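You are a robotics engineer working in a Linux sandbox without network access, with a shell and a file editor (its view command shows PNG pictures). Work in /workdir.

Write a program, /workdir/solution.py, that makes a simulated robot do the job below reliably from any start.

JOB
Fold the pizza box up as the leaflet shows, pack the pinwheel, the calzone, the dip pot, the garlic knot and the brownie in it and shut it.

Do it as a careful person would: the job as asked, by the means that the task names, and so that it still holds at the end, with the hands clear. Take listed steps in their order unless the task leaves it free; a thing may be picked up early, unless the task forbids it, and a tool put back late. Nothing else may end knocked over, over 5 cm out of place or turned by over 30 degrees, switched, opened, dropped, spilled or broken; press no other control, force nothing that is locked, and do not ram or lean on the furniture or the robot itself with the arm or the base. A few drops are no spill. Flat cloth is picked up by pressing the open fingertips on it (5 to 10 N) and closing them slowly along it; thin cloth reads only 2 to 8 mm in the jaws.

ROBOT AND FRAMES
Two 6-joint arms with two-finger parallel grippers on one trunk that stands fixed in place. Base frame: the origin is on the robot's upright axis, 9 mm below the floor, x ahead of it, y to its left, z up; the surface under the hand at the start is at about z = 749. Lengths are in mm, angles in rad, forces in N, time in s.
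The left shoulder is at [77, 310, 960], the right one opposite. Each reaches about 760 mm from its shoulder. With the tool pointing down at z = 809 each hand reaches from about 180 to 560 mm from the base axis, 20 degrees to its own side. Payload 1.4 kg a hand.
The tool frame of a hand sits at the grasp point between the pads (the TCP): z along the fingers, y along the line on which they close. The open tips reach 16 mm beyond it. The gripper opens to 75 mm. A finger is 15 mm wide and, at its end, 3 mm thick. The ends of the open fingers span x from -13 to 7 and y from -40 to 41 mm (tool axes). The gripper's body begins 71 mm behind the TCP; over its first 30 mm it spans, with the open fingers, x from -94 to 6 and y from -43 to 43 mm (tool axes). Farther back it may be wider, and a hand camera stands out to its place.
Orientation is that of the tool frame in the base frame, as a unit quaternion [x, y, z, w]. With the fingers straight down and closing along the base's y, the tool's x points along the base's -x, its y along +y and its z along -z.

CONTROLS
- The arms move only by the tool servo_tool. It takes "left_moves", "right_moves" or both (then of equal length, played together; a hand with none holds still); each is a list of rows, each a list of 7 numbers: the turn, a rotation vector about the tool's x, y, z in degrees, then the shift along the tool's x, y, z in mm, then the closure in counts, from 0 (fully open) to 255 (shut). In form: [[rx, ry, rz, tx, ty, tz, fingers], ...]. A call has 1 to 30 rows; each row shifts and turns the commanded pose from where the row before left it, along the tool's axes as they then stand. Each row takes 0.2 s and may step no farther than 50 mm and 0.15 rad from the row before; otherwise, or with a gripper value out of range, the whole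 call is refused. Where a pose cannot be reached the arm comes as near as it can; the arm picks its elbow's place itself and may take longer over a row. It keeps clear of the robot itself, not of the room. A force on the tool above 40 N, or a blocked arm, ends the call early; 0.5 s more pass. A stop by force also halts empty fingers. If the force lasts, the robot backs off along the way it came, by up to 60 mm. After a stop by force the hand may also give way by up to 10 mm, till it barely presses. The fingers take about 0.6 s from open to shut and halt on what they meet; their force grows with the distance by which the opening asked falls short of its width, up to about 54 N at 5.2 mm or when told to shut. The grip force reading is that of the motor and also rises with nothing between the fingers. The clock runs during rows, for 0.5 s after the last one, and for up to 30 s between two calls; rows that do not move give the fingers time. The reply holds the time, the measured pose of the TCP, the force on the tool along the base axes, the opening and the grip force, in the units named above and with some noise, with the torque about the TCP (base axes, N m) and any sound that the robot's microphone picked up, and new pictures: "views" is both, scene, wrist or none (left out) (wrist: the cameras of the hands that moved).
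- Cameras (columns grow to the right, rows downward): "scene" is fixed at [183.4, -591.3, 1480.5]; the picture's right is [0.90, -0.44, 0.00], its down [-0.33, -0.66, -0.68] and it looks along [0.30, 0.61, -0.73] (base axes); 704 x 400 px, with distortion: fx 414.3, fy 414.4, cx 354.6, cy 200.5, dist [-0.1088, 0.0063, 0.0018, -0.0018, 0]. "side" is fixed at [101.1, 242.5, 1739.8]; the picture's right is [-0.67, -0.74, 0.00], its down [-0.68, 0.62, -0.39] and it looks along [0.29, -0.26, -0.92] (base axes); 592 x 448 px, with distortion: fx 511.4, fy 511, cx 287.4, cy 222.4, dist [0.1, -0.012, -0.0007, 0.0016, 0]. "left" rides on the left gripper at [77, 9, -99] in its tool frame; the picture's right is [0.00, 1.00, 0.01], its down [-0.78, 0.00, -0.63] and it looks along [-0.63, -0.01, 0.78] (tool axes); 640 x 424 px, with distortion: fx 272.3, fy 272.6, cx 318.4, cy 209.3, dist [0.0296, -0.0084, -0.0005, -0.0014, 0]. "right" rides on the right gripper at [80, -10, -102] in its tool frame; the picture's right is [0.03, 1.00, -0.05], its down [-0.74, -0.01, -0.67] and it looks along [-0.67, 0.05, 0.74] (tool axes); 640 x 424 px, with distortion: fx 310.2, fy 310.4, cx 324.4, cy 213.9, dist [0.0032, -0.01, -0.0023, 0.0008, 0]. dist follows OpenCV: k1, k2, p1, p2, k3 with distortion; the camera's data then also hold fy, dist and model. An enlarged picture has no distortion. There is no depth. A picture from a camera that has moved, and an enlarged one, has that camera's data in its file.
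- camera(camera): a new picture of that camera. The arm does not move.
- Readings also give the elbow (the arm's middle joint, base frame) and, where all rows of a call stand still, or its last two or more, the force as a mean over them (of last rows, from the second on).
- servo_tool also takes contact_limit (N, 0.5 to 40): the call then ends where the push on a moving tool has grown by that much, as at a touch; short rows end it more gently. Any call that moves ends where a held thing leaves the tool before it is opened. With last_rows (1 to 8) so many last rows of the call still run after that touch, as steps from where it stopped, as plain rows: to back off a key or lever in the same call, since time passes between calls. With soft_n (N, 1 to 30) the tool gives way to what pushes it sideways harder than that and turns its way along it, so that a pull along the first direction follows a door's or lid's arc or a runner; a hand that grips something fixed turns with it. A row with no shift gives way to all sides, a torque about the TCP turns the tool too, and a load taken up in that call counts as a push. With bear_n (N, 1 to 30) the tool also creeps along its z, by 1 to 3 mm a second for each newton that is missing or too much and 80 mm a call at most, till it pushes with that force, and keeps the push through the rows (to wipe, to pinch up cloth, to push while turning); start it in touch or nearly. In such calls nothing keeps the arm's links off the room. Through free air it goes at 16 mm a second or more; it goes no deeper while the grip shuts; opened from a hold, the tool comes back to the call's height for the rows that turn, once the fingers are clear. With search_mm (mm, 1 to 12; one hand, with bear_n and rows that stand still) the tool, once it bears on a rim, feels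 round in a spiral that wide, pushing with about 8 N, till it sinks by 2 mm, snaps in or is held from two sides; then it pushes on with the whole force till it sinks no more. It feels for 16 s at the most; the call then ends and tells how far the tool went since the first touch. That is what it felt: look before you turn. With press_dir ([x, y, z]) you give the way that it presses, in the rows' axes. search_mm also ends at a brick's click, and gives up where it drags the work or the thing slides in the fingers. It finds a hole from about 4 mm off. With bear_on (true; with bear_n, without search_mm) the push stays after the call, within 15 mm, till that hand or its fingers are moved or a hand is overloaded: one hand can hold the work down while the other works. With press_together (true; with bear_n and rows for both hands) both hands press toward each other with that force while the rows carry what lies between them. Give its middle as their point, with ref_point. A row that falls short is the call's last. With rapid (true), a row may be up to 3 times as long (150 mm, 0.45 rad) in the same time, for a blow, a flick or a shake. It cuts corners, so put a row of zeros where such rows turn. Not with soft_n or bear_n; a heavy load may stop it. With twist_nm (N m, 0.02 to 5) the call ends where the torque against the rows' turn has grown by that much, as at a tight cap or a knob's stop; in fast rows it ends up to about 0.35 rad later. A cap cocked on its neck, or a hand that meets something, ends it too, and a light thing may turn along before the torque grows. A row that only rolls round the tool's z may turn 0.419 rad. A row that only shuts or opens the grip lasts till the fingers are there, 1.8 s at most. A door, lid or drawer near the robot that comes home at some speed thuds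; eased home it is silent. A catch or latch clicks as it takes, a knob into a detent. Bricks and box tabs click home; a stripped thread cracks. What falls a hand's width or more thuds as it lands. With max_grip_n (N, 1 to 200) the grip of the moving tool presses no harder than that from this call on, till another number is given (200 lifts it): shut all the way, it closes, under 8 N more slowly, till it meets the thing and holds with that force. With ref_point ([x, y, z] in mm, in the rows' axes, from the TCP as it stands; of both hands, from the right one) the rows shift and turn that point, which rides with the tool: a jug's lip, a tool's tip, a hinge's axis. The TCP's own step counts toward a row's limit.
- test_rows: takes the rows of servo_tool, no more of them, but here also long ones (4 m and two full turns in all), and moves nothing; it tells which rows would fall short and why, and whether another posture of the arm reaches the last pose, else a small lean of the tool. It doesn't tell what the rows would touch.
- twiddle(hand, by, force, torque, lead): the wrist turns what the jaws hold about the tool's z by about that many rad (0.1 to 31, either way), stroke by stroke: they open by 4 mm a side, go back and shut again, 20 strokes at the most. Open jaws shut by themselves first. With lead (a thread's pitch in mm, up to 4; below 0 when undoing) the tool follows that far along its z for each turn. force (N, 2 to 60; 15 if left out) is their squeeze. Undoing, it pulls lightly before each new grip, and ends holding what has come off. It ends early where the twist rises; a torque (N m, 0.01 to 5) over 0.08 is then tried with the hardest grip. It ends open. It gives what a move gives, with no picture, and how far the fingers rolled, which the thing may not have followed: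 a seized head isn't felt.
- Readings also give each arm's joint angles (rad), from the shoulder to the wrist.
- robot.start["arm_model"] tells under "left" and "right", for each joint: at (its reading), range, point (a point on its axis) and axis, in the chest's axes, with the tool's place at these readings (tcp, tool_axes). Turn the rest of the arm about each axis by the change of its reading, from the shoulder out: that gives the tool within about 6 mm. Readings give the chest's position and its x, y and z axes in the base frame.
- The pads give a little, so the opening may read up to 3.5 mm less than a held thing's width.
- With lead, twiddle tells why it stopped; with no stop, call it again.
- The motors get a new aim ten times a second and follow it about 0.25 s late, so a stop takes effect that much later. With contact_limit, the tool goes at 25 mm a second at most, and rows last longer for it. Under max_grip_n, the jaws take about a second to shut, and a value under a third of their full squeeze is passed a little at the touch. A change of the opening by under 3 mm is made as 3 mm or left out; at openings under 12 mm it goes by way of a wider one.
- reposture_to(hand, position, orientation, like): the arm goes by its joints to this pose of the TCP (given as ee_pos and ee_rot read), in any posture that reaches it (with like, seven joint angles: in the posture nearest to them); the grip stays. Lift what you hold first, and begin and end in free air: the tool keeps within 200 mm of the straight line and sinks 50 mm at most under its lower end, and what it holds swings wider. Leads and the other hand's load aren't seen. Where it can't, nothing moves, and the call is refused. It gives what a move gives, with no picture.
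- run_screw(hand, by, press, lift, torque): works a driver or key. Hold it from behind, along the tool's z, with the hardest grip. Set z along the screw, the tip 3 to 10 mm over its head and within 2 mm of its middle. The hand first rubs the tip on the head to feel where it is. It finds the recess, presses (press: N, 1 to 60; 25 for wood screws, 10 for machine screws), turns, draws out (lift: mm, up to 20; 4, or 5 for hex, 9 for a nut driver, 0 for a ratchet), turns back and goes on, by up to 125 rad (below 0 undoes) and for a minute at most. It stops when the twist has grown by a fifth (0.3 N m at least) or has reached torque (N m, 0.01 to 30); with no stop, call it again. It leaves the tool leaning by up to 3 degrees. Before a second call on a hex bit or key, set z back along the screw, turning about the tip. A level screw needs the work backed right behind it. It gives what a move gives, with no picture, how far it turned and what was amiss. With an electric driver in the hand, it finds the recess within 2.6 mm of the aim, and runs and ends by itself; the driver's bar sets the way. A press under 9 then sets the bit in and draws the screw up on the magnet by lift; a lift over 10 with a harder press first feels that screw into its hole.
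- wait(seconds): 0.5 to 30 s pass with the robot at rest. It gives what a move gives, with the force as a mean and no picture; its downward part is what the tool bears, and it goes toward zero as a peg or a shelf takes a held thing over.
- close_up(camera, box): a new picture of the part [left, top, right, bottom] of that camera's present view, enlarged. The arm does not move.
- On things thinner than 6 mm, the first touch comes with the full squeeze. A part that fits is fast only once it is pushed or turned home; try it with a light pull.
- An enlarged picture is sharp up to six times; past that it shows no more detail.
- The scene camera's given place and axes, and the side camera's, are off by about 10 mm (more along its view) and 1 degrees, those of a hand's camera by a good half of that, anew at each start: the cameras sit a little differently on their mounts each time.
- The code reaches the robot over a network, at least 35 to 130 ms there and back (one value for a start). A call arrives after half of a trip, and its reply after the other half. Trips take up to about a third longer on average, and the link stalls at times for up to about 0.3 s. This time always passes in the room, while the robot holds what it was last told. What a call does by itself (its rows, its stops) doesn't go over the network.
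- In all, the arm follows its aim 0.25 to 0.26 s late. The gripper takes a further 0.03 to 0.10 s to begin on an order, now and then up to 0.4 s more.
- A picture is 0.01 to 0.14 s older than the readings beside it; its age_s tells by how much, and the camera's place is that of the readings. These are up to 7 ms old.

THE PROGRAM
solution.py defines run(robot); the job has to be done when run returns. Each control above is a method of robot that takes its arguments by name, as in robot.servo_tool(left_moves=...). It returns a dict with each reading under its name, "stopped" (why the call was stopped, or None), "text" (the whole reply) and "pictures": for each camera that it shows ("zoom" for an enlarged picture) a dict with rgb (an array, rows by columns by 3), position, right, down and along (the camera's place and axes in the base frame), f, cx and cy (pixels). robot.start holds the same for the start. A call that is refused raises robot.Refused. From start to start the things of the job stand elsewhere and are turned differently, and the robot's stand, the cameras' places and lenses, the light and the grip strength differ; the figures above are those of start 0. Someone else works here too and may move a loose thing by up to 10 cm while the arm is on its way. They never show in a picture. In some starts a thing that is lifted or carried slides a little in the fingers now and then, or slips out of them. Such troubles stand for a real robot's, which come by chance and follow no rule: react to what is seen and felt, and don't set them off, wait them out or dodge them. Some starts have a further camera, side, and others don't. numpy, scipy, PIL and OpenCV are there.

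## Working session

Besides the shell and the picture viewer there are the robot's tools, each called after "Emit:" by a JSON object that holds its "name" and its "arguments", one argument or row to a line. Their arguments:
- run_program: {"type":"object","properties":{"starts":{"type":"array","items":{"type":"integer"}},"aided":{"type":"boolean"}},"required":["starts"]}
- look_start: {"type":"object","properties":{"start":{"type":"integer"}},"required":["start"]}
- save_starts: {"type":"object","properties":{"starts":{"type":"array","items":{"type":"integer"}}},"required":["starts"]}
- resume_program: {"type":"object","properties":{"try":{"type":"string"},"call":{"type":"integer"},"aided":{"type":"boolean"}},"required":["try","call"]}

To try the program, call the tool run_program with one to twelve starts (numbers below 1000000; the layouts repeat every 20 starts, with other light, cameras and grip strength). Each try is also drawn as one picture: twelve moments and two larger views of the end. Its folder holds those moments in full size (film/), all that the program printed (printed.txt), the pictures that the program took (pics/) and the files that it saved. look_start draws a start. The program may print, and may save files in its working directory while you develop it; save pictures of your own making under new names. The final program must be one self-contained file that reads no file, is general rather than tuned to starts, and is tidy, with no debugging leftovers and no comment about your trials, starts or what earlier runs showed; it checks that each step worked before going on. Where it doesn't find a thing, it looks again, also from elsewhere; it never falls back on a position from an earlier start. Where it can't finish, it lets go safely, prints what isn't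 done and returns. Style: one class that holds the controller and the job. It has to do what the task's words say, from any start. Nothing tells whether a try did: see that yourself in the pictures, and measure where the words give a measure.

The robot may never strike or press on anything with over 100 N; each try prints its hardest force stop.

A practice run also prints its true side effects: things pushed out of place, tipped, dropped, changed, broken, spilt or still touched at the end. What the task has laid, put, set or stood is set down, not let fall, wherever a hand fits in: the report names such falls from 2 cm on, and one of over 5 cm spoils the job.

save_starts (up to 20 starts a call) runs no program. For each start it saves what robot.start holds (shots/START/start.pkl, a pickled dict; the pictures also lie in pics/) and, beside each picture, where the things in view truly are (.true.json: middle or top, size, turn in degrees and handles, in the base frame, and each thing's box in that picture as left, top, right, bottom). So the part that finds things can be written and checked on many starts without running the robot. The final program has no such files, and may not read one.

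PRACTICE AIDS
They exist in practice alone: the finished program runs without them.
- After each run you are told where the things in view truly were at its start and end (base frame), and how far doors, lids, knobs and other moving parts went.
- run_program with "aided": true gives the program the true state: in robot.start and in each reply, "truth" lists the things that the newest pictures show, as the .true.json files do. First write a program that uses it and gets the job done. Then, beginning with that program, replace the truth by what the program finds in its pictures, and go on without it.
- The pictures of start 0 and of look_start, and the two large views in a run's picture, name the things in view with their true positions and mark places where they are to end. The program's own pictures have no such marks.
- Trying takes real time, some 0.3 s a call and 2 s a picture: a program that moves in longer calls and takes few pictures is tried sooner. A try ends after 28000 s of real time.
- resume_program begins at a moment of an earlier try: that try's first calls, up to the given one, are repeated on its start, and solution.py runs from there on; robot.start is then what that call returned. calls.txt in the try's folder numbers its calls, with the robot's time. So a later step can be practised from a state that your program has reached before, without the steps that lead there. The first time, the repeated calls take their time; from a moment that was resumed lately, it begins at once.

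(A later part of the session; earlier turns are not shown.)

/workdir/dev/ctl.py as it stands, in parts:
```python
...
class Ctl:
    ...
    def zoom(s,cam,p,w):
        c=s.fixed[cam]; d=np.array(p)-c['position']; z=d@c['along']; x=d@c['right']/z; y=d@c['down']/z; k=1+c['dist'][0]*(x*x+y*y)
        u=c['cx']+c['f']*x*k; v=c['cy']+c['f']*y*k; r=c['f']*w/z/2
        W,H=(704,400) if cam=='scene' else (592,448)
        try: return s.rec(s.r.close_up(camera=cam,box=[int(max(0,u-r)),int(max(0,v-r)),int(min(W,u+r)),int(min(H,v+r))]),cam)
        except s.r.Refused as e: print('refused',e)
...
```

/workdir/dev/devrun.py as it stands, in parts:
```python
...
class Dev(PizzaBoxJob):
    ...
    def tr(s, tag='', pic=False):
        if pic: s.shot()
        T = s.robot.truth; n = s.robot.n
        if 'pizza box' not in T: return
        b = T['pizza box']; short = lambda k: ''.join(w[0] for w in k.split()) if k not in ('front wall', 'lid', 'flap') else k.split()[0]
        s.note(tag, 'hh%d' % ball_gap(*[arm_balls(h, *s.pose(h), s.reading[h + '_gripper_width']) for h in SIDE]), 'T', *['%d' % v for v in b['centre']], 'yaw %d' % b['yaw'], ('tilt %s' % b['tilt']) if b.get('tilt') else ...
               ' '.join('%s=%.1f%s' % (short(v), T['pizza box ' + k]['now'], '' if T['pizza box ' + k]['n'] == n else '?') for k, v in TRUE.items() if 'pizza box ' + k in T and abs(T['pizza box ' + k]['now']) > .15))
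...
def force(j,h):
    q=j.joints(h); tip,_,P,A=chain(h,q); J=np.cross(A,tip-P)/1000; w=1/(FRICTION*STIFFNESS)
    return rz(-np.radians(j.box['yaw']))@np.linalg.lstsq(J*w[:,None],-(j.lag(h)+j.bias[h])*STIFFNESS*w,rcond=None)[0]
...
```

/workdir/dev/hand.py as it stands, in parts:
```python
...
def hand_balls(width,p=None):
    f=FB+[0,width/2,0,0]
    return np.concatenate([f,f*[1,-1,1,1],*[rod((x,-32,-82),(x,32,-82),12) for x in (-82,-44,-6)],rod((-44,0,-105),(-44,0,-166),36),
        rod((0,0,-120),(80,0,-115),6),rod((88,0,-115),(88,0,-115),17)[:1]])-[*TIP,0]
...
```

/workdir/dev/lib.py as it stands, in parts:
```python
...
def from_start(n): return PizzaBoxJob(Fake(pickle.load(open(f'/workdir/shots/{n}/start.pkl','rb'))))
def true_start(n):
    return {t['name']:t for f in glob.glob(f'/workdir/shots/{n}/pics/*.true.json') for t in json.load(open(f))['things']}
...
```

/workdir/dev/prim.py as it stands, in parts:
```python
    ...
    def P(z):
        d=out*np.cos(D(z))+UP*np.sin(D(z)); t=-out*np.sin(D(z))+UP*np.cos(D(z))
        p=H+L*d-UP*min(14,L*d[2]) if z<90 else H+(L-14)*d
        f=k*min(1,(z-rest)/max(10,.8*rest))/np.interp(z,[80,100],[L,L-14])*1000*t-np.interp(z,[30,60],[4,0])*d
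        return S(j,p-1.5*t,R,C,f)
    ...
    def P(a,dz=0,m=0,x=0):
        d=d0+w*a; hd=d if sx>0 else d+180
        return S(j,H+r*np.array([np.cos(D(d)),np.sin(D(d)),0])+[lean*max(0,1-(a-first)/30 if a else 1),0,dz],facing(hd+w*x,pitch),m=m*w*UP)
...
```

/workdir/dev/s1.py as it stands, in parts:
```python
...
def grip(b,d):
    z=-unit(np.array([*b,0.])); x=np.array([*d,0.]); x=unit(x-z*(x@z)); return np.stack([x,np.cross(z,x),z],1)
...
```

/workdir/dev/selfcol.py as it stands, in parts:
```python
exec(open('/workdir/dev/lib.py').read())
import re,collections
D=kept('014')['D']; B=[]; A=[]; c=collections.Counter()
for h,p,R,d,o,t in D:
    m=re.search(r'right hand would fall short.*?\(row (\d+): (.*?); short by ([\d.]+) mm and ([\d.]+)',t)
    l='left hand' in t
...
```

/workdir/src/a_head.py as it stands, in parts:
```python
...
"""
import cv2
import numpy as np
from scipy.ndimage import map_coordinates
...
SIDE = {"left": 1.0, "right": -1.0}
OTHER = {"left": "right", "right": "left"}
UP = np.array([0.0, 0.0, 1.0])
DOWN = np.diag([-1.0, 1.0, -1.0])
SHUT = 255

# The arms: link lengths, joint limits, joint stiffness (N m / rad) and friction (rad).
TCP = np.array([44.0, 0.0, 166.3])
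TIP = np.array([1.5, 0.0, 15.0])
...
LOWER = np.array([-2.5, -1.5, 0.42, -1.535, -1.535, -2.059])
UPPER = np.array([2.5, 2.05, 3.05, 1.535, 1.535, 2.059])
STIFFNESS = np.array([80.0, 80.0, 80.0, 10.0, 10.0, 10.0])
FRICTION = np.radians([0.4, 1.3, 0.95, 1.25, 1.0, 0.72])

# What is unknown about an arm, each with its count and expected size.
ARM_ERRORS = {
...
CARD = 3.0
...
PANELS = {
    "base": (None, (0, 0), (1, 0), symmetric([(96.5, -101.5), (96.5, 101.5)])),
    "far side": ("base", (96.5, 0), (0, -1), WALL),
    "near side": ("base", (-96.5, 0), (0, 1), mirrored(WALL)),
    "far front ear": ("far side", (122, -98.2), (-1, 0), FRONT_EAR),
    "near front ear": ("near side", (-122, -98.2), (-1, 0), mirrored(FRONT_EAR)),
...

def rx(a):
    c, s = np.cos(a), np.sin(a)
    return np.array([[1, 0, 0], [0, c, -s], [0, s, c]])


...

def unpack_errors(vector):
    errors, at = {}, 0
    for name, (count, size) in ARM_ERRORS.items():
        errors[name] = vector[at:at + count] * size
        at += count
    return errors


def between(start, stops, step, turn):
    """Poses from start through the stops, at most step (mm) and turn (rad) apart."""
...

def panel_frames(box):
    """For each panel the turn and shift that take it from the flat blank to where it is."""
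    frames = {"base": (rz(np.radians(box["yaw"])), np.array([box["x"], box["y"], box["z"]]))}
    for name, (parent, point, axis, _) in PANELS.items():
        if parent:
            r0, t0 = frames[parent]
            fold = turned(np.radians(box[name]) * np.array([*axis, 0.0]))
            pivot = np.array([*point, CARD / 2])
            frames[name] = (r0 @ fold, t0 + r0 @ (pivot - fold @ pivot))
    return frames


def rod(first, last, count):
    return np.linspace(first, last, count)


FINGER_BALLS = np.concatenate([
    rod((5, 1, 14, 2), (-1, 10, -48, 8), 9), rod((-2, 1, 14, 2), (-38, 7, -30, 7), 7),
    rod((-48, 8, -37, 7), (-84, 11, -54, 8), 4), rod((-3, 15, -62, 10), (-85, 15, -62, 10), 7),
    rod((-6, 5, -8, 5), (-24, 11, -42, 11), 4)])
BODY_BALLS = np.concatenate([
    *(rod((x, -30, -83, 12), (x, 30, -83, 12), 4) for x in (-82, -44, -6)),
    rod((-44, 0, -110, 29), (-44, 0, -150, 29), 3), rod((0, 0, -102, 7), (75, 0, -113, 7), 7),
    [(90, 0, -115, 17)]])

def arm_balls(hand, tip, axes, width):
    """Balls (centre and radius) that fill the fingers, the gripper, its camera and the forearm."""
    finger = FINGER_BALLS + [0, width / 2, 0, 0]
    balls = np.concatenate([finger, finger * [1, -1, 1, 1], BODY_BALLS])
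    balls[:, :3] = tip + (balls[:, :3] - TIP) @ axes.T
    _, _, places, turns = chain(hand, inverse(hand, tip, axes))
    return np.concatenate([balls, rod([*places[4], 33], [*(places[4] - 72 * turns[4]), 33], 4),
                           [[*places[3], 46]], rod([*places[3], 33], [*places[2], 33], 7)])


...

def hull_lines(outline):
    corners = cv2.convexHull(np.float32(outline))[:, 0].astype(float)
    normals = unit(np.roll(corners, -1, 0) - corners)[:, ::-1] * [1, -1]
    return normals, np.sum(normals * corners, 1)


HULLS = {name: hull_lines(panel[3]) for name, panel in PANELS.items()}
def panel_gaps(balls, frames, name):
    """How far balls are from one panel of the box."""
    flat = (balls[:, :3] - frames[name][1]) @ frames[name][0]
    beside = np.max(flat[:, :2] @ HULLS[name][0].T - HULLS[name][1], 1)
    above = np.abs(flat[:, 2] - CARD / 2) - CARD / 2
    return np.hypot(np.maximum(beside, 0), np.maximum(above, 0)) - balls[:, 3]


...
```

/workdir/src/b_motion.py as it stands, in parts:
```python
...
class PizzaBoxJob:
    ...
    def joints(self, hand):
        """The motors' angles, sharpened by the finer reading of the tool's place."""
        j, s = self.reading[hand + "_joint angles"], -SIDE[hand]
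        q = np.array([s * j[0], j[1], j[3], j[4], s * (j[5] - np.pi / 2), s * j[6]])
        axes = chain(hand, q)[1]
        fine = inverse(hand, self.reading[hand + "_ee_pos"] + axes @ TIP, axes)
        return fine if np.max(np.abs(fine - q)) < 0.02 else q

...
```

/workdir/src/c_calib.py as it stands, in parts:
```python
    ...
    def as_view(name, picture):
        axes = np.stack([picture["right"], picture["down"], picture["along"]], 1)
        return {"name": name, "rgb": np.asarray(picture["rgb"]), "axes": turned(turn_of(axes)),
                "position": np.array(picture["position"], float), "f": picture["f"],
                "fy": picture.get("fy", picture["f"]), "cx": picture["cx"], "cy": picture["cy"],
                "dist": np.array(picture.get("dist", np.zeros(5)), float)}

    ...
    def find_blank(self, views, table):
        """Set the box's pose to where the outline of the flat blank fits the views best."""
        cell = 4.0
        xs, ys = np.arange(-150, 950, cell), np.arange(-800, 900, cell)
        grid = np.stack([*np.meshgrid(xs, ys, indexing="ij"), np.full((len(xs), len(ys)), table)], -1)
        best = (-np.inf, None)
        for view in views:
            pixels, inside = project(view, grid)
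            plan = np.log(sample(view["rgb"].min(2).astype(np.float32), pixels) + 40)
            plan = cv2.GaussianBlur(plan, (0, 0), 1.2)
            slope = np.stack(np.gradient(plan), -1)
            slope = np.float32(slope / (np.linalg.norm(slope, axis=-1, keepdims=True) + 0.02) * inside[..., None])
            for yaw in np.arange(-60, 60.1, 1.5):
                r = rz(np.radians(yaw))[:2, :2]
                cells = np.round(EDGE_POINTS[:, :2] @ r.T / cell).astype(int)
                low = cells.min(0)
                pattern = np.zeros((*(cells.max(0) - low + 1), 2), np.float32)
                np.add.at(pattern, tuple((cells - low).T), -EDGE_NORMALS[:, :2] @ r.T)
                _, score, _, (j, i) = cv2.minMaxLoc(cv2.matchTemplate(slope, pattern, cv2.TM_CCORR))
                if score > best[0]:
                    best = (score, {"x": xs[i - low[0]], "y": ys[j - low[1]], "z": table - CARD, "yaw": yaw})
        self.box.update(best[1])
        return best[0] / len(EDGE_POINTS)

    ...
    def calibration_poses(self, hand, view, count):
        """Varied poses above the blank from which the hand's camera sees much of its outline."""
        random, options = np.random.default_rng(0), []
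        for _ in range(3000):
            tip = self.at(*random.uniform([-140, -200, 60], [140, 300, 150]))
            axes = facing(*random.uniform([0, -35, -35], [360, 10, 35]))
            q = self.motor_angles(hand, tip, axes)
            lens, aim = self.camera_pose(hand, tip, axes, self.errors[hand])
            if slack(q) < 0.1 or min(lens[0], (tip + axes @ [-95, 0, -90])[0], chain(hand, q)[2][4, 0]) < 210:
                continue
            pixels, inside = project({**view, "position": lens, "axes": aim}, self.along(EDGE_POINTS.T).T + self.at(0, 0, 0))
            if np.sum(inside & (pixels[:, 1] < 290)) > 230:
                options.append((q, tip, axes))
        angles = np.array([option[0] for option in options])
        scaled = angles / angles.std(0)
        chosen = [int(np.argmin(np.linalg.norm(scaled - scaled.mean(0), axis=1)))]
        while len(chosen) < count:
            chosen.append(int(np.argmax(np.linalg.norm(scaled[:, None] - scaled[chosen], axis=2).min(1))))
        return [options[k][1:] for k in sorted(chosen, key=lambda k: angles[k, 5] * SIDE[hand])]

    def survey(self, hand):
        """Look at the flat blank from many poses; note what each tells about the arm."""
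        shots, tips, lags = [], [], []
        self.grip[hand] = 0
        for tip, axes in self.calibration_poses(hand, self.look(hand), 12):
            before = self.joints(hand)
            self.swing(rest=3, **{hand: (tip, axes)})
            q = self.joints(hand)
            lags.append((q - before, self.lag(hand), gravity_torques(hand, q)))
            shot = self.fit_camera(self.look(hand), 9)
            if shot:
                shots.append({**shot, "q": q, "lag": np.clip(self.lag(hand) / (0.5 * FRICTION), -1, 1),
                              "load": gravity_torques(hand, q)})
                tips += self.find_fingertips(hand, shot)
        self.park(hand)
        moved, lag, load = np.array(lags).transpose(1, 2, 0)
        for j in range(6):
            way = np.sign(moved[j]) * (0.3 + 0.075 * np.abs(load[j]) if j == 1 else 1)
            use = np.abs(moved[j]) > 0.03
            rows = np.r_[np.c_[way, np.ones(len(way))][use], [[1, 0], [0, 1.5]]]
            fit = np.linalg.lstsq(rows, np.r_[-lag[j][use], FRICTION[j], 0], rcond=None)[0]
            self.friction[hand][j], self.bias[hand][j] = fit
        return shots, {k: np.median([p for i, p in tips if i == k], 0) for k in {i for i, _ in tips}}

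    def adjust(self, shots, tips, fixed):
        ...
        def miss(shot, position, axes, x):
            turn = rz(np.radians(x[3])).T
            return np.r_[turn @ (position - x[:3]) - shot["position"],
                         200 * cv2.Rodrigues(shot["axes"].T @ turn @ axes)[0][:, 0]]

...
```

```bash
cd /workdir && mkdir -p old && cp -r src old/src_v1 && cp -r dev old/dev_v1 && python3 - <<'EOF'
exec(open('/workdir/dev/lib.py').read())
for n in range(20):
    j=from_start(n); b=true_start(n)['pizza box']; c=np.array(b['centre'])
    out=[]
    for k in j.fixed:
        v=j.fixed[k]; d=v['position']-c
        out.append('%s %s el%d d%d f%d %s'%(k,np.int32(v['position']),np.degrees(np.arcsin(d[2]/np.linalg.norm(d))),np.linalg.norm(d),v['f'],v['rgb'].shape[:2]))
    print(n,*out)
print(true_start(7).keys())
print({k:v for k,v in true_start(7)['calzone'].items()})
EOF
head -5 runs/007*/calls.txt; tail -3 runs/007*/calls.txt; cat runs/007*/notes.txt | head -8 | cut -c1-300
```

```text
0 scene [ 183 -591 1480] el55 d891 f414 (400, 704) side [ 101  242 1739] el65 d1085 f511 (448, 592)
1 scene [ 263 -732 1379] el48 d855 f456 (400, 704) side [ 138  135 1797] el70 d1117 f510 (448, 592)
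2 scene [ 323 -547 1398] el47 d880 f416 (400, 704) side [ 230  129 1749] el82 d1008 f461 (448, 592)
3 scene [1275  524 1605] el37 d1425 f499 (400, 704) side [ 218  169 1766] el76 d1063 f516 (448, 592)
4 scene [ 851  366 1607] el52 d1094 f509 (400, 704) side [ 311  138 1778] el78 d1056 f472 (448, 592)
5 scene [ 803 -108 1552] el58 d947 f392 (400, 704) side [ 175 -154 1677] el77 d955 f509 (448, 592)
6 scene [ 206 -540 1433] el51 d871 f396 (400, 704) side [ 261   37 1734] el85 d989 f423 (448, 592)
7 scene [ 940   29 1519] el54 d963 f431 (400, 704) side [ 266  -21 1707] el82 d976 f442 (448, 592)
8 scene [ 737 -497 1590] el58 d1010 f455 (400, 704) side [ 184   51 1853] el76 d1153 f460 (448, 592)
9 scene [ 733  777 1820] el47 d1445 f535 (400, 704) side [ 266  327 1730] el65 d1073 f548 (448, 592)
10 scene [ 229 -994 1485] el39 d1183 f504 (400, 704) side [ 260  151 1684] el71 d994 f558 (448, 592)
11 scene [ 963  129 1617] el53 d1089 f468 (400, 704) side [ 123   90 1739] el71 d1052 f536 (448, 592)
12 scene [ 133  705 1316] el36 d967 f421 (400, 704) side [ 165  -89 1715] el83 d977 f507 (448, 592)
13 scene [1025  534 1523] el43 d1126 f524 (400, 704) side [ 255  -64 1880] el81 d1146 f414 (448, 592)
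14 scene [ 832  428 1444] el43 d1034 f457 (400, 704) side [ 191  -57 1797] el84 d1067 f454 (448, 592)
15 scene [ 440  755 1374] el39 d999 f436 (400, 704) side [ 188  -35 1716] el83 d983 f475 (448, 592)
16 scene [ 788  361 1552] el54 d1000 f421 (400, 704) side [  72  -33 1661] el72 d974 f528 (448, 592)
17 scene [ 154 -651 1350] el45 d844 f419 (400, 704) side [ 163   24 1705] el78 d981 f464 (448, 592)
18 scene [ 165  561 1496] el48 d997 f403 (400, 704) side [ 159  -88 2062] el80 d1334 f620 (448, 592)
19 scene [  116 -1021  1534] el41 d1186 f494 (400, 704) side [ 207   52 1794] el76 d1074 f538 (448, 592)
dict_keys(['pizza box', 'pinwheel', 'pizza box inside', 'calzone', 'dip pot', 'garlic knot', 'brownie', 'pizza box left side', 'pizza box left front ear', 'pizza box lid', 'pizza box left lid wing', 'pizza box front wall', 'pizza box back wall', 'pizza box wall top', 'pizza box left back ear', 'pizza box inner wall'])
{'name': 'calzone', 'centre': [612.0, 118.0, 755.0], 'size': [79.0, 47.0, 25.0], 'yaw': 172.0, 'tilt': 0, 'foot_top_z': [742.0, 767.0], 'box': [288, 234, 315, 263]}
1 3.2 s servo_tool
2 3.4 s camera
3 3.9 s camera
4 4.4 s camera
5 11.0 s servo_tool
71 163.8 s servo_tool
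72 163.9 s close_up
73 164.1 s close_up
[3 3s] blank [[390.7, -84.9, 749.0, 7.54], [391.6, -83.4, 747.7, 7.41]] {scene: 0.97, side: 0.99}
[30 61s] left [1.  1.  1.  1.  0.9 1.  1.  0.9 1. ] {0: [233.1 181.5], 1: [361.9 182.8]} [0.2 1.6 0.8 1.2 1.2 0.8] [-0.  -0.3  0.1 -0.1  0.   0.1]
[57 126s] right [1. 1. 1. 1. 1. 1. 1. 1. 1. 1. 1. 1.] {0: [270.5 180.8], 1: [425.3 196.8]} [0.3 1.7 1.3 1.3 0.9 0.6] [-0.2 -0.3 -0.4  0.1 -0.1 -0.1]
[57 126s] adjusted 0.70 [385.2, -85.3, 741.0, 7.02]
[57 126s] cpu 10.5
[57 126s] MARK cal
[57 126s] left {lens: [10.4 -0.4 -8. ], aim: [-0.3 -0.2  0. ], zero: [ 0.4  0.6 -0.2 -1.1  2.5 -0.9], foot: [-4.1  1.3  1.6], lean: [ 0.2 -1.   0.2], sag: [ 0.   0.   0.   0.6  0.8 -0. ], play: [ 0.2  0.  -0.   0.   0.1  0.1], links: [-0.6 -1.1 -0.5 -1.1]}
[57 126s] right {lens: [-0.3  0.2  9.2], aim: [ 0.  -0.2  0.4], zero: [0.1 0.7 0.2 1.3 1.2 1.3], foot: [6.  0.5 0. ], lean: [ 0.  -1.6  0. ], sag: [-0.   0.1  0.   0.6  1.   0. ], play: [0.2 0.1 0.  0.1 0.1 0. ], links: [-0.3 -1.  -0.4 -0.2]}
```

```bash
cd /workdir && python3 - <<'EOF'
s=open('src/a_head.py').read()
a=s.index('def rx(a):'); b=s.index('def unpack_errors')
new='''def about(axis, angle):
    """Turns by angles (rad) about the axis 0, 1 or 2."""
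    m, i, j = np.zeros((*np.shape(angle), 3, 3)), (axis + 1) % 3, (axis + 2) % 3
    m[..., axis, axis] = 1
    m[..., i, i] = m[..., j, j] = np.cos(angle)
    m[..., j, i] = np.sin(angle)
    m[..., i, j] = -m[..., j, i]
    return m


def rx(degrees):
    return about(0, np.radians(degrees))


def ry(degrees):
    return about(1, np.radians(degrees))


def rz(degrees):
    return about(2, np.radians(degrees))


def apply(matrices, vectors):
    return (matrices @ np.asarray(vectors, float)[..., None])[..., 0]


def turned(vector):
    return cv2.Rodrigues(np.asarray(vector, float))[0]


def turn_of(matrix):
    return Rotation.from_matrix(matrix).as_rotvec()


def unit(v):
    return v / np.maximum(np.linalg.norm(v, axis=-1, keepdims=True), 1e-9)


def facing(heading, pitch=0.0):
    """Fingers down, their straight edge toward heading; pitch swings the tips that way (degrees)."""
    return rz(heading + 180) @ DOWN @ ry(pitch)


def shoulder(hand):
    return np.array([60.0, 300.0 * SIDE[hand], 960.0])


def chain(hand, q, links=(0, 0, 0, 0)):
    """The fingertip's place, the tool's axes, and the places and axes of the six joints."""
    r0 = about(2, q[..., 0])
    r1, r2, r3 = (r0 @ about(1, q[..., 1:k].sum(-1)) for k in (2, 3, 4))
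    r5 = r3 @ about(0, q[..., 4]) @ about(2, q[..., 5])
    none = 0 * r0[..., 0]
    steps = [none + shoulder(hand), r0[..., 0] * (20 + links[0]), r1[..., 2] * (264 + links[1]),
             r2 @ [-60, 0, 245 + links[2]], r3[..., 2] * (74 + links[3]), none]
    places = np.cumsum(np.stack(steps, -2), -2)
    axes = np.stack([r0[..., 2], r0[..., 1], r0[..., 1], r0[..., 1], r3[..., 0], r5[..., 2]], -2)
    return places[..., 5, :] + r5 @ (TCP + TIP), r5, places, axes


def inverse(hand, tip, axes):
    """The joint angles for a pose of the fingertip; beyond reach the elbow leaves its range."""
    x, y, z = np.moveaxis(tip - axes @ (TCP + TIP) - shoulder(hand), -1, 0)
    swing = np.arctan2(y, x)
    m = about(2, -swing) @ axes
    pitch = np.arctan2(m[..., 0, 2], m[..., 2, 2]) % (2 * np.pi)
    out, rise = np.hypot(x, y) - 20 - 74 * np.sin(pitch), z - 74 * np.cos(pitch)
    fore = np.hypot(60, 245)
    bend = np.arccos(np.clip((out ** 2 + rise ** 2 - 264 ** 2 - fore ** 2) / (2 * 264 * fore), -1, 1))
    upper = np.arctan2(out, rise) - np.arctan2(fore * np.sin(bend), 264 + fore * np.cos(bend))
    elbow = bend + np.arctan2(60, 245)
    return np.stack([swing, upper, elbow, pitch - upper - elbow,
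                     -np.arcsin(np.clip(m[..., 1, 2], -1, 1)), np.arctan2(m[..., 1, 0], m[..., 1, 1])], -1)


def slack(q):
    """How far the nearest joint is from its limit."""
    return np.minimum(q - LOWER, UPPER - q).min(-1)


def joint_torques(hand, q, force, torque):
    """The joint torques (N m) with which the fingertip exerts a force and a torque."""
    tip, _, places, axes = chain(hand, q)
    return apply(np.cross(axes, tip[..., None, :] - places), force) / 1000 + apply(axes, torque)


def gravity_torques(hand, q):
    _, r, places, axes = chain(hand, q)
    centres = (places[..., [0, 1, 2, 4, 4, 4], :] + places[..., [0, 2, 3, 4, 4, 4], :]) / 2
    centres += np.array([0, 0, 0, 0, 10, 75])[:, None] * r[..., None, :, 2]
    beyond = np.triu(np.ones((6, 6))) * WEIGHTS
    levers = beyond @ centres - beyond.sum(1)[:, None] * places
    return (axes[..., 1] * levers[..., 0] - axes[..., 0] * levers[..., 1]) / 1000


def true_pose(hand, q, errors, lag=0.0, load=None):
    """Where the fingertip truly is when the motors read q."""
    load = gravity_torques(hand, q) if load is None else load
    q = q + errors["zero"] + errors["sag"] * load + errors["play"] * lag
    tip, axes, _, _ = chain(hand, q, errors["links"])
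    lean = turned(errors["lean"])
    return (tip - shoulder(hand)) @ lean.T + shoulder(hand) + errors["foot"], lean @ axes


'''
s=s[:a]+new+s[b:]
s=s.replace('''FRICTION = np.radians([0.4, 1.3, 0.95, 1.25, 1.0, 0.72])
''','''FRICTION = np.radians([0.4, 1.3, 0.95, 1.25, 1.0, 0.72])
WEIGHTS = 9.81 * np.array([0, 1.47, 0.98, 0.47, 0.4, 0.6])
''').replace('joint stiffness (N m / rad) and friction (rad).','joint stiffness (N m / rad), friction (rad) and weights (N).')
s=s.replace('rz(np.radians(box["yaw"]))','rz(box["yaw"])')
a=s.index('def arm_balls'); b=s.index('def hull_lines')
s=s[:a]+'''def hand_balls(tip, axes, width):
    """Balls (centre and radius) that fill the fingers, the gripper and its camera."""
    finger = FINGER_BALLS + [0, width / 2, 0, 0]
    balls = np.concatenate([finger, finger * [1, -1, 1, 1], BODY_BALLS])
    centres = tip[..., None, :] + (balls[:, :3] - TIP) @ np.swapaxes(axes, -1, -2)
    return np.concatenate([centres, np.broadcast_to(balls[:, 3:], (*centres.shape[:-1], 1))], -1)


def arm_balls(hand, tip, axes, width):
    """The balls of a hand and those of its arm."""
    _, _, places, turns = chain(hand, inverse(hand, tip, axes))
    return np.concatenate([hand_balls(tip, axes, width), [[*places[3], 46]],
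                           rod([*places[4], 33], [*(places[4] - 72 * turns[4]), 33], 4),
                           rod([*places[3], 33], [*places[2], 33], 7), rod([*places[2], 45], [*places[1], 45], 6)])


def plate_gaps(balls):
    """How far balls are from the plate that carries the arms."""
    ahead, beside, above = balls[..., 0] - 162, np.abs(balls[..., 1]) - 440, np.abs(balls[..., 2] - 821) - 37
    out = np.stack([ahead, beside, above], -1)
    return np.linalg.norm(np.maximum(out, 0), axis=-1) + np.minimum(out.max(-1), 0) - balls[..., 3]


'''+s[b:]
s=s.replace('''    flat = (balls[:, :3] - frames[name][1]) @ frames[name][0]
    beside = np.max(flat[:, :2] @ HULLS[name][0].T - HULLS[name][1], 1)
    above = np.abs(flat[:, 2] - CARD / 2) - CARD / 2
    return np.hypot(np.maximum(beside, 0), np.maximum(above, 0)) - balls[:, 3]''','''    flat = (balls[..., :3] - frames[name][1]) @ frames[name][0]
    beside = np.max(flat[..., :2] @ HULLS[name][0].T - HULLS[name][1], -1)
    above = np.abs(flat[..., 2] - CARD / 2) - CARD / 2
    return np.hypot(np.maximum(beside, 0), np.maximum(above, 0)) - balls[..., 3]''')
open('src/a_head.py','w').write(s)
EOF
python3 - <<'EOF'
import time,numpy as np
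A={};B={}
exec(open('/workdir/old/src_v1/a_head.py').read(),A); exec(open('/workdir/src/a_head.py').read(),B)
q=np.random.default_rng(0).uniform(-.5,.5,(4,3,6))+[0,.4,1.6,.9,0,0]
t,r,p,a=B['chain']('left',q); print(abs(B['inverse']('left',t,r)-q).max(), abs(B['gravity_torques']('left',q)[1,2]-A['gravity_torques']('left',q[1,2])).max(),abs(B['joint_torques']('left',q,[1,2,3],[.1,.2,.3])[1,2]-A['joint_torques']('left',q[1,2],[1,2,3],[.1,.2,.3])).max())
for M in (A,B):
    t0=time.time()
    for i in range(1000): M['chain']('left',q[0,0])
    print(time.time()-t0)
print(B['hand_balls'](t,r,30).shape)
EOF
cat dev/e1.py dev/e2.py | head -50
```

```text
1.3322676295501878e-15 8.881784197001252e-16 0.0
0.033576011657714844
0.04162740707397461
(4, 3, 85, 4)
def run(robot):
    c=Ctl(robot); rad=np.radians
    T={t['name']:t for t in robot.start['truth']}; b=T['pizza box']; C=np.array(b['centre']); B=rz(rad(b['yaw']))
    c.go(left=[([250,520,1000],DOWN)],right=[([250,-560,1000],rz(-0.6)@DOWN)])
    print(c.last['text'])
    c.go(left=[c.cmd['left']],right=[c.cmd['right']])
    c.go(left=[c.cmd['left']],right=[c.cmd['right']])
    t=time.time(); r=c.cam('side'); print(r.keys(),r['text'],time.time()-t); c.cam('scene')
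    for y in (-140,0,140,310):
        for x in (-80,80): c.zoom('side',C+B@[x,y,0],220)
    rng=np.random.default_rng(0)
    for h in ('right','left'):
        k=0
        while k<14:
            p=C+B@[rng.uniform(-130,130),rng.uniform(-200,300),rng.uniform(50,160)]
            R=rz(rng.uniform(-1.6,1.6))@rx(rng.uniform(-.4,.4))@ry(rng.uniform(-.4,.2))@DOWN
            if margin(h,ik(h,p,R))<0.05: continue
            hit=p+R@[80,0,-100]; a=R@[-.62,0,.78]; hit=B.T@(hit+a*(C[2]-hit[2])/a[2]-C)
            if abs(hit[0])>170 or not -230<hit[1]<400: continue
            way=[(c.cmd[h][0]*[1,1,0]+[0,0,900],c.cmd[h][1]),(p*[1,1,0]+[0,0,900],R),(p,R)]
            if min(margin(h,ik(h,*w)) for w in c.rows(h,way,35,.13))<0.02: continue
            c.grip[h]=255 if k%2 else 0
            c.go(**{h:way},still=2,views='wrist',tag='cal'); k+=1
            if k<7:
                c.zoom('scene',p-R[:,2]*40,230); c.zoom('side',p-R[:,2]*40,230)
        c.go(**{h:[([250,520*SIDE[h],1000],DOWN)]})
    c.save()
def run(robot):
    c=Ctl(robot); rad=np.radians
    c.go(left=[([250,520,1000],DOWN)],right=[([330,-100,900],rz(.7)@DOWN)])
    H=rz(.85)@ry(-np.pi/2)@DOWN; p=np.array([400,90,900.])
    for roll in (0,-90,90):
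        for g in (0,255):
            c.grip['right']=g; R=H@rz(rad(roll))
            c.go(right=[(p,R)],still=6)
            c.zoom('side',p-R[:,2]*90,260); c.zoom('side',p-R[:,2]*20,100)
    c.save()
```

```bash
cd /workdir && grep -h '!!' runs/*/notes.txt | cut -c1-420 | sort | uniq | awk '{k=substr($0,index($0,"!!"),40); if(c[k]++<2) print}' | head -20; python3 - <<'EOF'
import pickle
L=pickle.load(open('/workdir/runs/043_start7/log.pkl','rb')); print(L[0].keys()); print(L[0]['text'])
EOF
```

```text
[116 185s] !! stopped in row 2 (right hand): the force on the tool passed its limit at 42 N (the readings are from after the stop); the commanded pose is now the measured one [stops so far: 1, the hardest at 42 N, stopped in row 2 (right hand): the force on the tool passed its limit at 42 N (the readings are from after the stop); the commanded pose is now the measured one]
[120 186s] !! stopped in row 3 (right hand): the force on the tool passed its limit at 54 N (the readings are from after the stop); the commanded pose is now the measured one [stops so far: 2, the hardest at 54 N, stopped in row 3 (right hand): the force on the tool passed its limit at 54 N (the readings are from after the stop); the commanded pose is now the measured one]
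[122 187s] !! stopped in row 5 (right hand): the force on the tool passed its limit at 54 N (the readings are from after the stop); the commanded pose is now the measured one [stops so far: 3, the hardest at 54 N, stopped in row 5 (right hand): the force on the tool passed its limit at 54 N (the readings are from after the stop); the commanded pose is now the measured one]
[124 189s] !! None [stops so far: 3, the hardest at 54 N]
[126 190s] !! None [stops so far: 3, the hardest at 54 N]
[167 260s] !! stopped in row 25 (right hand): the force on the tool passed its limit at 57 N (the readings are from after the stop); the commanded pose is now the measured one [stops so far: 4, the hardest at 57 N, stopped in row 25 (right hand): the force on the tool passed its limit at 57 N (the readings are from after the stop); the commanded pose is now the measured one]
[169 266s] !! stopped in row 3 (right hand): the force on the tool passed its limit at 43 N (the readings are from after the stop); the commanded pose is now the measured one [stops so far: 5, the hardest at 57 N, stopped in row 3 (right hand): the force on the tool passed its limit at 43 N (the readings are from after the stop); the commanded pose is now the measured one]
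[171 267s] !! None [stops so far: 5, the hardest at 57 N]
[173 270s] !! None [stops so far: 5, the hardest at 57 N]
[285 370s] !! stopped in row 6 (right hand): the held thing left the tool; the commanded pose is now the measured one [stopped in row 6 (right hand): the held thing left the tool; the commanded pose is now the measured one]
[381 508s] !! stopped in row 3 (right hand): the held thing left the tool; the commanded pose is now the measured one [stopped in row 3 (right hand): the held thing left the tool; the commanded pose is now the measured one]
[389 513s] !! None [heard: click, click]
[395 518s] !! stopped in row 2 (left hand): the force on the tool passed its limit at 95 N (the readings are from after the stop); the commanded pose is now the measured one [stopped in row 2 (left hand): the force on the tool passed its limit at 95 N (the readings are from after the stop); the commanded pose is now the measured one]
[58 123s] !! None [right hand out of reach, approached as far as the arm can: row 29 (row 29: the arm would meet the other arm; short by 17.0 mm and 0.07 rad)]
[61 136s] !! None [right hand out of reach, approached as far as the arm can: row 10 (row 10: the arm would meet the other arm; short by 5.0 mm and 0.0 rad)]
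[62 138s] !! None [left hand out of reach, approached as far as the arm can: row 1 (row 1: the arm would meet the other arm; short by 38.0 mm and 0.07 rad)]
dict_keys(['stopped', 'text', 'clock', 'left_ee_pos', 'left_ee_rot', 'left_contact_force', 'left_mean force', 'left_torque', 'left_gripper_width', 'left_gripper_force', 'left_joint angles', 'left_elbow', 'right_ee_pos', 'right_ee_rot', 'right_contact_force', 'right_mean force', 'right_torque', 'right_gripper_width', 'right_gripper_force', 'right_joint angles', 'right_elbow', "left joints allow a turn about the tool's z of", "right joints allow a turn about the tool's z of", 'chest position', 'chest axes', 'stops so far', 'truth', 'pictures', 'n', 'call', 'state', 'cmd'])
clock: 702.1
left_ee_pos: [339.5, -25.3, 787.2]
left_ee_rot: [-0.107, 0.992, -0.07, 0.019]
left_contact_force: [5.7, -5.6, -3.0]
left_mean force: [6.02, -5.38, -3.41]
left_torque: [-0.06, -0.06, 0.05]
left_gripper_width: 0.0
left_gripper_force: 36.8
left_joint angles: [0.752, 0.757, 0.0, 1.574, 0.679, 1.508, 0.972]
left_elbow: [207.0, 162.0, 1152.1]
right_ee_pos: [379.2, -242.9, 810.8]
right_ee_rot: [-0.116, 0.929, 0.351, -0.031]
right_contact_force: [6.4, -0.9, -3.1]
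right_mean force: [6.64, -1.11, -3.34]
right_torque: [0.12, 0.19, -0.07]
right_gripper_width: 0.0
right_gripper_force: 38.5
right_joint angles: [-0.103, 0.75, 0.0, 1.672, 0.984, 0.894, -0.445]
right_elbow: [259.0, -321.1, 1152.8]
left joints allow a turn about the tool's z of: [3.142, -1.047]
right joints allow a turn about the tool's z of: [2.618, -1.571]
chest position: [-0.1, 0.1, 960.0]
chest axes: [[1.0, 0.0, 0.0], [0.0, 1.0, 0.0], [0.0, 0.0, 1.0]]
stops so far: 1, the hardest at 95 N
```

```bash
cd /workdir && python3 - <<'EOF'
s=open('src/a_head.py').read()
s=s.replace('import cv2\n','import re\n\nimport cv2\n',1)
s=s.replace('SHUT = 255\n','OPEN, SHUT = 75.0, 0.0\n').replace('UP = np.array([0.0, 0.0, 1.0])\n','ACROSS, ALONG, UP = np.eye(3)\nNONE = np.zeros(3)\n')
s=s.replace('''def panel_frames(box):''','''def stop(point, axes, contact=TIP, force=NONE, torque=NONE):
    """The fingertip's pose and load when the tool's point contact is at point and exerts a force."""
    offset = axes @ (np.asarray(contact) - TIP)
    return point - offset, axes, np.asarray(force, float), torque + np.cross(offset, force) / 1000


def act(hand, opening, *stops, step=12, rest=0, squeeze=200):
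    """One call's worth of a routine: a hand goes through stops, given in the box frame."""
    return {"hand": hand, "opening": opening, "stops": stops, "step": step, "rest": rest, "squeeze": squeeze}


def panel_frames(box):''')
open('src/a_head.py','w').write(s)
c=open('src/c_calib.py').read()
c=c.replace('rz(np.radians(yaw))','rz(yaw)').replace('rz(np.radians(x[3]))','rz(x[3])').replace('self.grip[hand] = 0','self.opening[hand] = OPEN')
c=c.replace('''            axes = facing(*random.uniform([0, -35, -35], [360, 10, 35]))
''','''            axes = facing(*random.uniform([0, -35], [360, 10])) @ rx(random.uniform(-35, 35))
''')
open('src/c_calib.py','w').write(c)
EOF
cat > src/b_motion.py <<'EOF'


class Trouble(Exception):
    """A step could not be done as planned."""


class PizzaBoxJob:
    """The controller of the two arms and the job itself."""

    def __init__(self, robot):
        self.robot = robot
        self.reading = robot.start
        self.heard = ""
        self.opening = {hand: OPEN for hand in SIDE}
        self.command = {hand: chain(hand, self.joints(hand))[:2] for hand in SIDE}
        self.errors = {hand: unpack_errors(np.zeros(34)) for hand in SIDE}
        self.friction = {hand: FRICTION.copy() for hand in SIDE}
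        self.bias = {hand: np.zeros(6) for hand in SIDE}
        self.fixed, self.mount = {}, {}
        for name, picture in robot.start["pictures"].items():
            view = self.as_view(name, picture)
            if name in SIDE:
                tip, axes = self.command[name]
                self.mount[name] = (axes.T @ (view["position"] - tip), axes.T @ view["axes"])
            else:
                self.fixed[name] = view
        self.box = dict.fromkeys([*PANELS, "x", "y", "z", "yaw"], 0.0)

    # ------------------------------------------------------------------ moving

    def joints(self, hand):
        """The motors' angles, sharpened by the finer reading of the tool's place."""
        j, s = self.reading[hand + "_joint angles"], -SIDE[hand]
        q = np.array([s * j[0], j[1], j[3], j[4], s * (j[5] - np.pi / 2), s * j[6]])
        axes = chain(hand, q)[1]
        fine = inverse(hand, self.reading[hand + "_ee_pos"] + axes @ TIP, axes)
        return fine if np.max(np.abs(fine - q)) < 0.02 else q

    def width(self, hand):
        return self.reading[hand + "_gripper_width"]

    def lag(self, hand):
        """How far each motor is from its command."""
        return self.joints(hand) - inverse(hand, *self.command[hand])

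    def pose(self, hand):
        """The true place of the fingertip and the true axes of the tool."""
        lag = np.clip(self.lag(hand) / (0.5 * FRICTION), -1, 1)
        return true_pose(hand, self.joints(hand), self.errors[hand], lag)

    def motor_angles(self, hand, tip, axes):
        """What the motors read when the fingertip truly has this pose."""
        errors = self.errors[hand]
        lean = turned(errors["lean"])
        tip, axes = (tip - shoulder(hand) - errors["foot"]) @ lean + shoulder(hand), lean.T @ axes
        q = inverse(hand, tip, axes)
        q = inverse(hand, tip + chain(hand, q)[0] - chain(hand, q, errors["links"])[0], axes)
        return q - errors["zero"] - errors["sag"] * gravity_torques(hand, q)

    def rows(self, hand, poses):
        """The rows that lead from the present command through poses of the fingertip."""
        rows, closure = [], int(round(255 * (1 - self.opening[hand] / OPEN)))
        for (p0, r0), (p1, r1) in zip([self.command[hand], *poses], poses):
            row = [*np.degrees(turn_of(r0.T @ r1)), *(r0.T @ (p1 - r1 @ TIP - p0) + TIP)]
            rows.append([*map(float, row), closure])
        return rows

    def play(self, tracks, squeeze=200):
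        """Send lists of commanded joint angles, one entry a row, to one or both arms."""
        reach = LOWER - [0, 0, 0.12, 0, 0, 0]
        poses = {hand: [chain(hand, np.clip(q, reach, UPPER))[:2] for q in tracks[hand]] for hand in tracks}
        while True:
            poses = {hand: between(self.command[hand], poses[hand], 46, 0.145) for hand in poses}
            count = max(map(len, poses.values()))
            poses = {hand: way + way[-1:] * (count - len(way)) for hand, way in poses.items()}
            done = min(count, 30)
            rows = {hand + "_moves": self.rows(hand, way[:done]) for hand, way in poses.items()}
            verdict = self.robot.test_rows(**rows)["text"]
            if "short" in verdict:
                raise Trouble(verdict[verdict.find("("):])
            self.reading = self.robot.servo_tool(**rows, max_grip_n=squeeze)
            self.command.update({hand: way[done - 1] for hand, way in poses.items()})
            self.heard += "".join(re.findall(r"heard:.*", self.reading["text"]))
            if stopped := self.reading["stopped"]:
                self.command = {hand: chain(hand, self.joints(hand))[:2] for hand in SIDE}
                if "left the tool" not in stopped:
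                    raise Trouble(stopped)
                done = int(re.search(r"\d+", stopped + " 1")[0])
            if done >= count:
                return
            poses = {hand: way[done:] for hand, way in poses.items()}

    def lead(self, hand, q, way):
        """What a command needs beyond q for joints that move that way (-1 to 1) to get there."""
        friction = self.friction[hand].copy()
        friction[1] *= 0.3 + 0.075 * abs(gravity_torques(hand, q)[1])
        return friction * way + self.bias[hand]

    def track(self, hand, stops, step, rest):
        """Commands that take the fingertip through stops: place, axes and perhaps force and torque."""
        q0, way, track = self.joints(hand), np.zeros(6), []
        for tip, axes, *load in between(self.pose(hand), stops, step, min(0.12, step / 100)):
            q = self.motor_angles(hand, tip, axes)
            way = np.clip(way + (q - q0) / np.radians(0.15), -1, 1)
            push = joint_torques(hand, q, *load) / STIFFNESS if load else 0.0
            track.append(q + self.lead(hand, q, way) + push)
            q0 = q
        return track + track[-1:] * rest

    def move(self, hand, *stops, step=20, rest=0, squeeze=200):
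        self.play({hand: self.track(hand, stops, step, rest)}, squeeze)

    def swing(self, goals, rest=0):
        """Go to poses in free air along straight lines of the joints."""
        tracks = {}
        for hand, (tip, axes, *_) in goals.items():
            q0, q1 = self.joints(hand), self.motor_angles(hand, tip, axes)
            start = self.pose(hand)[0]
            count = int(max(np.linalg.norm(tip - start) / 32, np.max(np.abs(q1 - q0)) / 0.12)) + 1
            tips, turns = true_pose(hand, np.linspace(q0, q1, count + 1)[1:], self.errors[hand])
            tips[:, 2] = np.maximum(tips[:, 2], min(start[2], tip[2]))
            tracks[hand] = self.track(hand, list(zip(tips, turns)), 44, rest)
        self.play(tracks)

    def parking(self, hand):
        return np.array([230.0, 520.0 * SIDE[hand], 990.0]), facing(180 + 40 * SIDE[hand])

    def park(self, *hands):
        self.swing({hand: self.parking(hand) for hand in hands})

    def at(self, x, y, z):
        """A point of the box frame in the base frame."""
        return self.along([x, y, z]) + [self.box["x"], self.box["y"], self.box["z"]]

    def along(self, vector):
        """A direction or axes of the box frame in the base frame."""
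        return rz(self.box["yaw"]) @ np.asarray(vector, float)

    def local(self, point):
        """A point of the base frame in the box frame."""
        return (point - self.at(0, 0, 0)) @ rz(self.box["yaw"])

    def placed(self, stops):
        """Stops of the box frame in the base frame."""
        return [(self.at(*tip), *map(self.along, rest)) for tip, *rest in stops]

    def approach(self, routine):
        """Swing the hands to where they begin a routine."""
        firsts = {part["hand"]: part for part in reversed(routine)}
        self.opening.update({hand: part["opening"] for hand, part in firsts.items()})
        self.swing({hand: self.placed(part["stops"])[0] for hand, part in firsts.items()})

    def perform(self, routine):
        for part in routine:
            self.opening[part["hand"]] = part["opening"]
            self.move(part["hand"], *self.placed(part["stops"]),
                      step=part["step"], rest=part["rest"], squeeze=part["squeeze"])
            self.tr(part)
EOF
sed -n '/def calibrate/,$p' src/c_calib.py | head -5; python3 - <<'EOF'
import json,glob
f=sorted(glob.glob('/workdir/runs/043_start7/pics/*zoom.json'))[-1]; print(open(f).read()[:900])
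EOF
```

```text
    def calibrate(self):
        """Find the blank and use it to measure how the arms and cameras truly stand."""
        self.park(*SIDE)
        fixed, places = {}, []
        for name in self.fixed:
{"position": [266.7, -21.9, 1707.5], "right": [0.4196, -0.9077, 0.0], "down": [-0.8935, -0.4131, -0.176], "along": [0.1597, 0.0738, -0.9844], "f": 1559.2, "cx": 46.1, "cy": 20.1, "age_s": 0.053}
```

```bash
cd /workdir && cat > dev/s2.py <<'EOF'
exec(open('/workdir/dev/lib.py').read())
F=('pinwheel','calzone','dip pot','garlic knot','brownie')
H=np.arange(0,360,5.); P=np.arange(0,-56,-5.); RO=np.array([-10,0,10.])
R=rz(H)[:,None,None]@rx(RO)[None,None]@facing(0,P)[None,:,None]
for n in range(20):
    T={**true_start(n+20),**true_start(n)}; o=[]
    for k in F:
        if k not in T: o.append(k[:3]+' ?'); continue
        t=T[k]; p=np.array([*t['centre'][:2],t['foot_top_z'][0]+4]); ok=False
        for h in SIDE:
            tip=p+8*unit(R[...,2]*[1,1,0])
            ok=ok|((slack(inverse(h,tip,R))>.03)&((tip+R@[88,0,-130])[...,2]-17>p[2]))
        mp=-P[ok.any((0,2))].max() if ok.any() else 99
        s='%s(%d,%d) p%d'%(k[:3],*t['centre'][:2],mp)
        if k in('calzone','brownie') and ok.any():
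            m=180 if k=='calzone' else 90; s+=' mis%d'%abs((H[ok.any((1,2))]-t['yaw']+m/2)%m-m/2).min()
        o.append(s)
    print(n,*o,'same' if true_start(n).get('calzone',{}).get('yaw')==true_start(n+20).get('calzone',{}).get('yaw') else 'diff')
EOF
python3 dev/s2.py
```

```text
0 pin(584,22) p25 cal(562,102) p0 mis2 dip(540,186) p0 gar(577,-154) p0 bro(578,-53) p0 mis2 same
1 pin(559,-52) p0 cal(573,32) p0 mis0 dip(563,113) p0 gar(559,-190) p0 bro(584,-114) p0 mis2 same
2 pin(560,58) p0 cal(542,135) p0 mis2 dip(534,264) p0 gar(565,-23) p0 bro(568,-94) p0 mis1 same
3 pin(555,-39) p0 cal(555,29) p0 mis2 dip(585,98) p0 gar(532,-184) p0 bro(556,-121) p0 mis2 same
4 pin(575,39) p0 cal(559,-47) p0 mis2 dip(587,-142) p0 gar(561,-227) p0 bro(565,-312) p0 mis2 same
5 pin(537,182) p0 cal(544,102) p0 mis0 dip(545,-138) p0 gar(526,-40) p0 bro(557,39) p0 mis1 same
6 pin(603,-59) p25 cal(522,191) p0 mis2 dip(556,117) p0 gar(558,48) p0 bro(524,278) p0 mis1 same
7 pin(600,184) p0 cal(612,118) p0 mis2 dip(587,-102) p0 gar(599,-34) p25 bro(594,47) p25 mis1 same
8 pin(522,-76) p0 cal(550,113) p0 mis1 dip(543,42) p0 gar(513,-22) p0 bro(537,229) p0 mis2 same
9 pin(569,94) p0 cal(565,13) p0 mis2 dip(566,-71) p0 gar(534,-223) p0 bro(553,-143) p0 mis2 same
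10 pin(641,40) p35 cal(637,119) p30 mis6 dip(636,-41) p35 gar(662,-129) p35 bro(594,212) p0 mis2 same
11 pin(600,-138) p0 cal(628,-80) p30 mis1 dip(645,-12) p40 gar(596,-296) p0 bro(611,-204) p0 mis0 same
12 pin(514,-85) p0 cal(533,-18) p0 mis0 dip(464,-151) p0 gar(445,-217) p0 bro(545,72) p0 mis2 same
13 pin(646,-25) p40 cal(580,199) p0 mis1 dip(587,104) p0 gar(633,52) p35 bro(560,283) p0 mis0 same
14 pin(560,109) p0 cal(557,18) p0 mis2 dip(568,-55) p0 gar(525,-136) p0 bro(540,-224) p0 mis2 same
15 pin(545,-19) p0 cal(557,51) p0 mis1 dip(584,169) p0 gar(546,-86) p0 bro(505,-160) p0 mis1 same
16 pin(579,-18) p25 cal(598,-105) p0 mis2 dip(597,-187) p0 gar(563,47) p0 bro(553,109) p0 mis2 same
17 pin(575,180) p0 cal(586,101) p0 mis2 dip(591,16) p25 gar(577,-58) p0 bro(587,-131) p0 mis1 same
18 pin(586,-40) p20 cal(582,59) p0 mis2 dip(580,137) p0 gar(595,-198) p0 bro(593,-118) p0 mis2 same
19 pin(543,-196) p0 cal(538,80) p0 mis2 dip(509,-31) p0 gar(511,-106) p0 bro(510,176) p0 mis2 same
```

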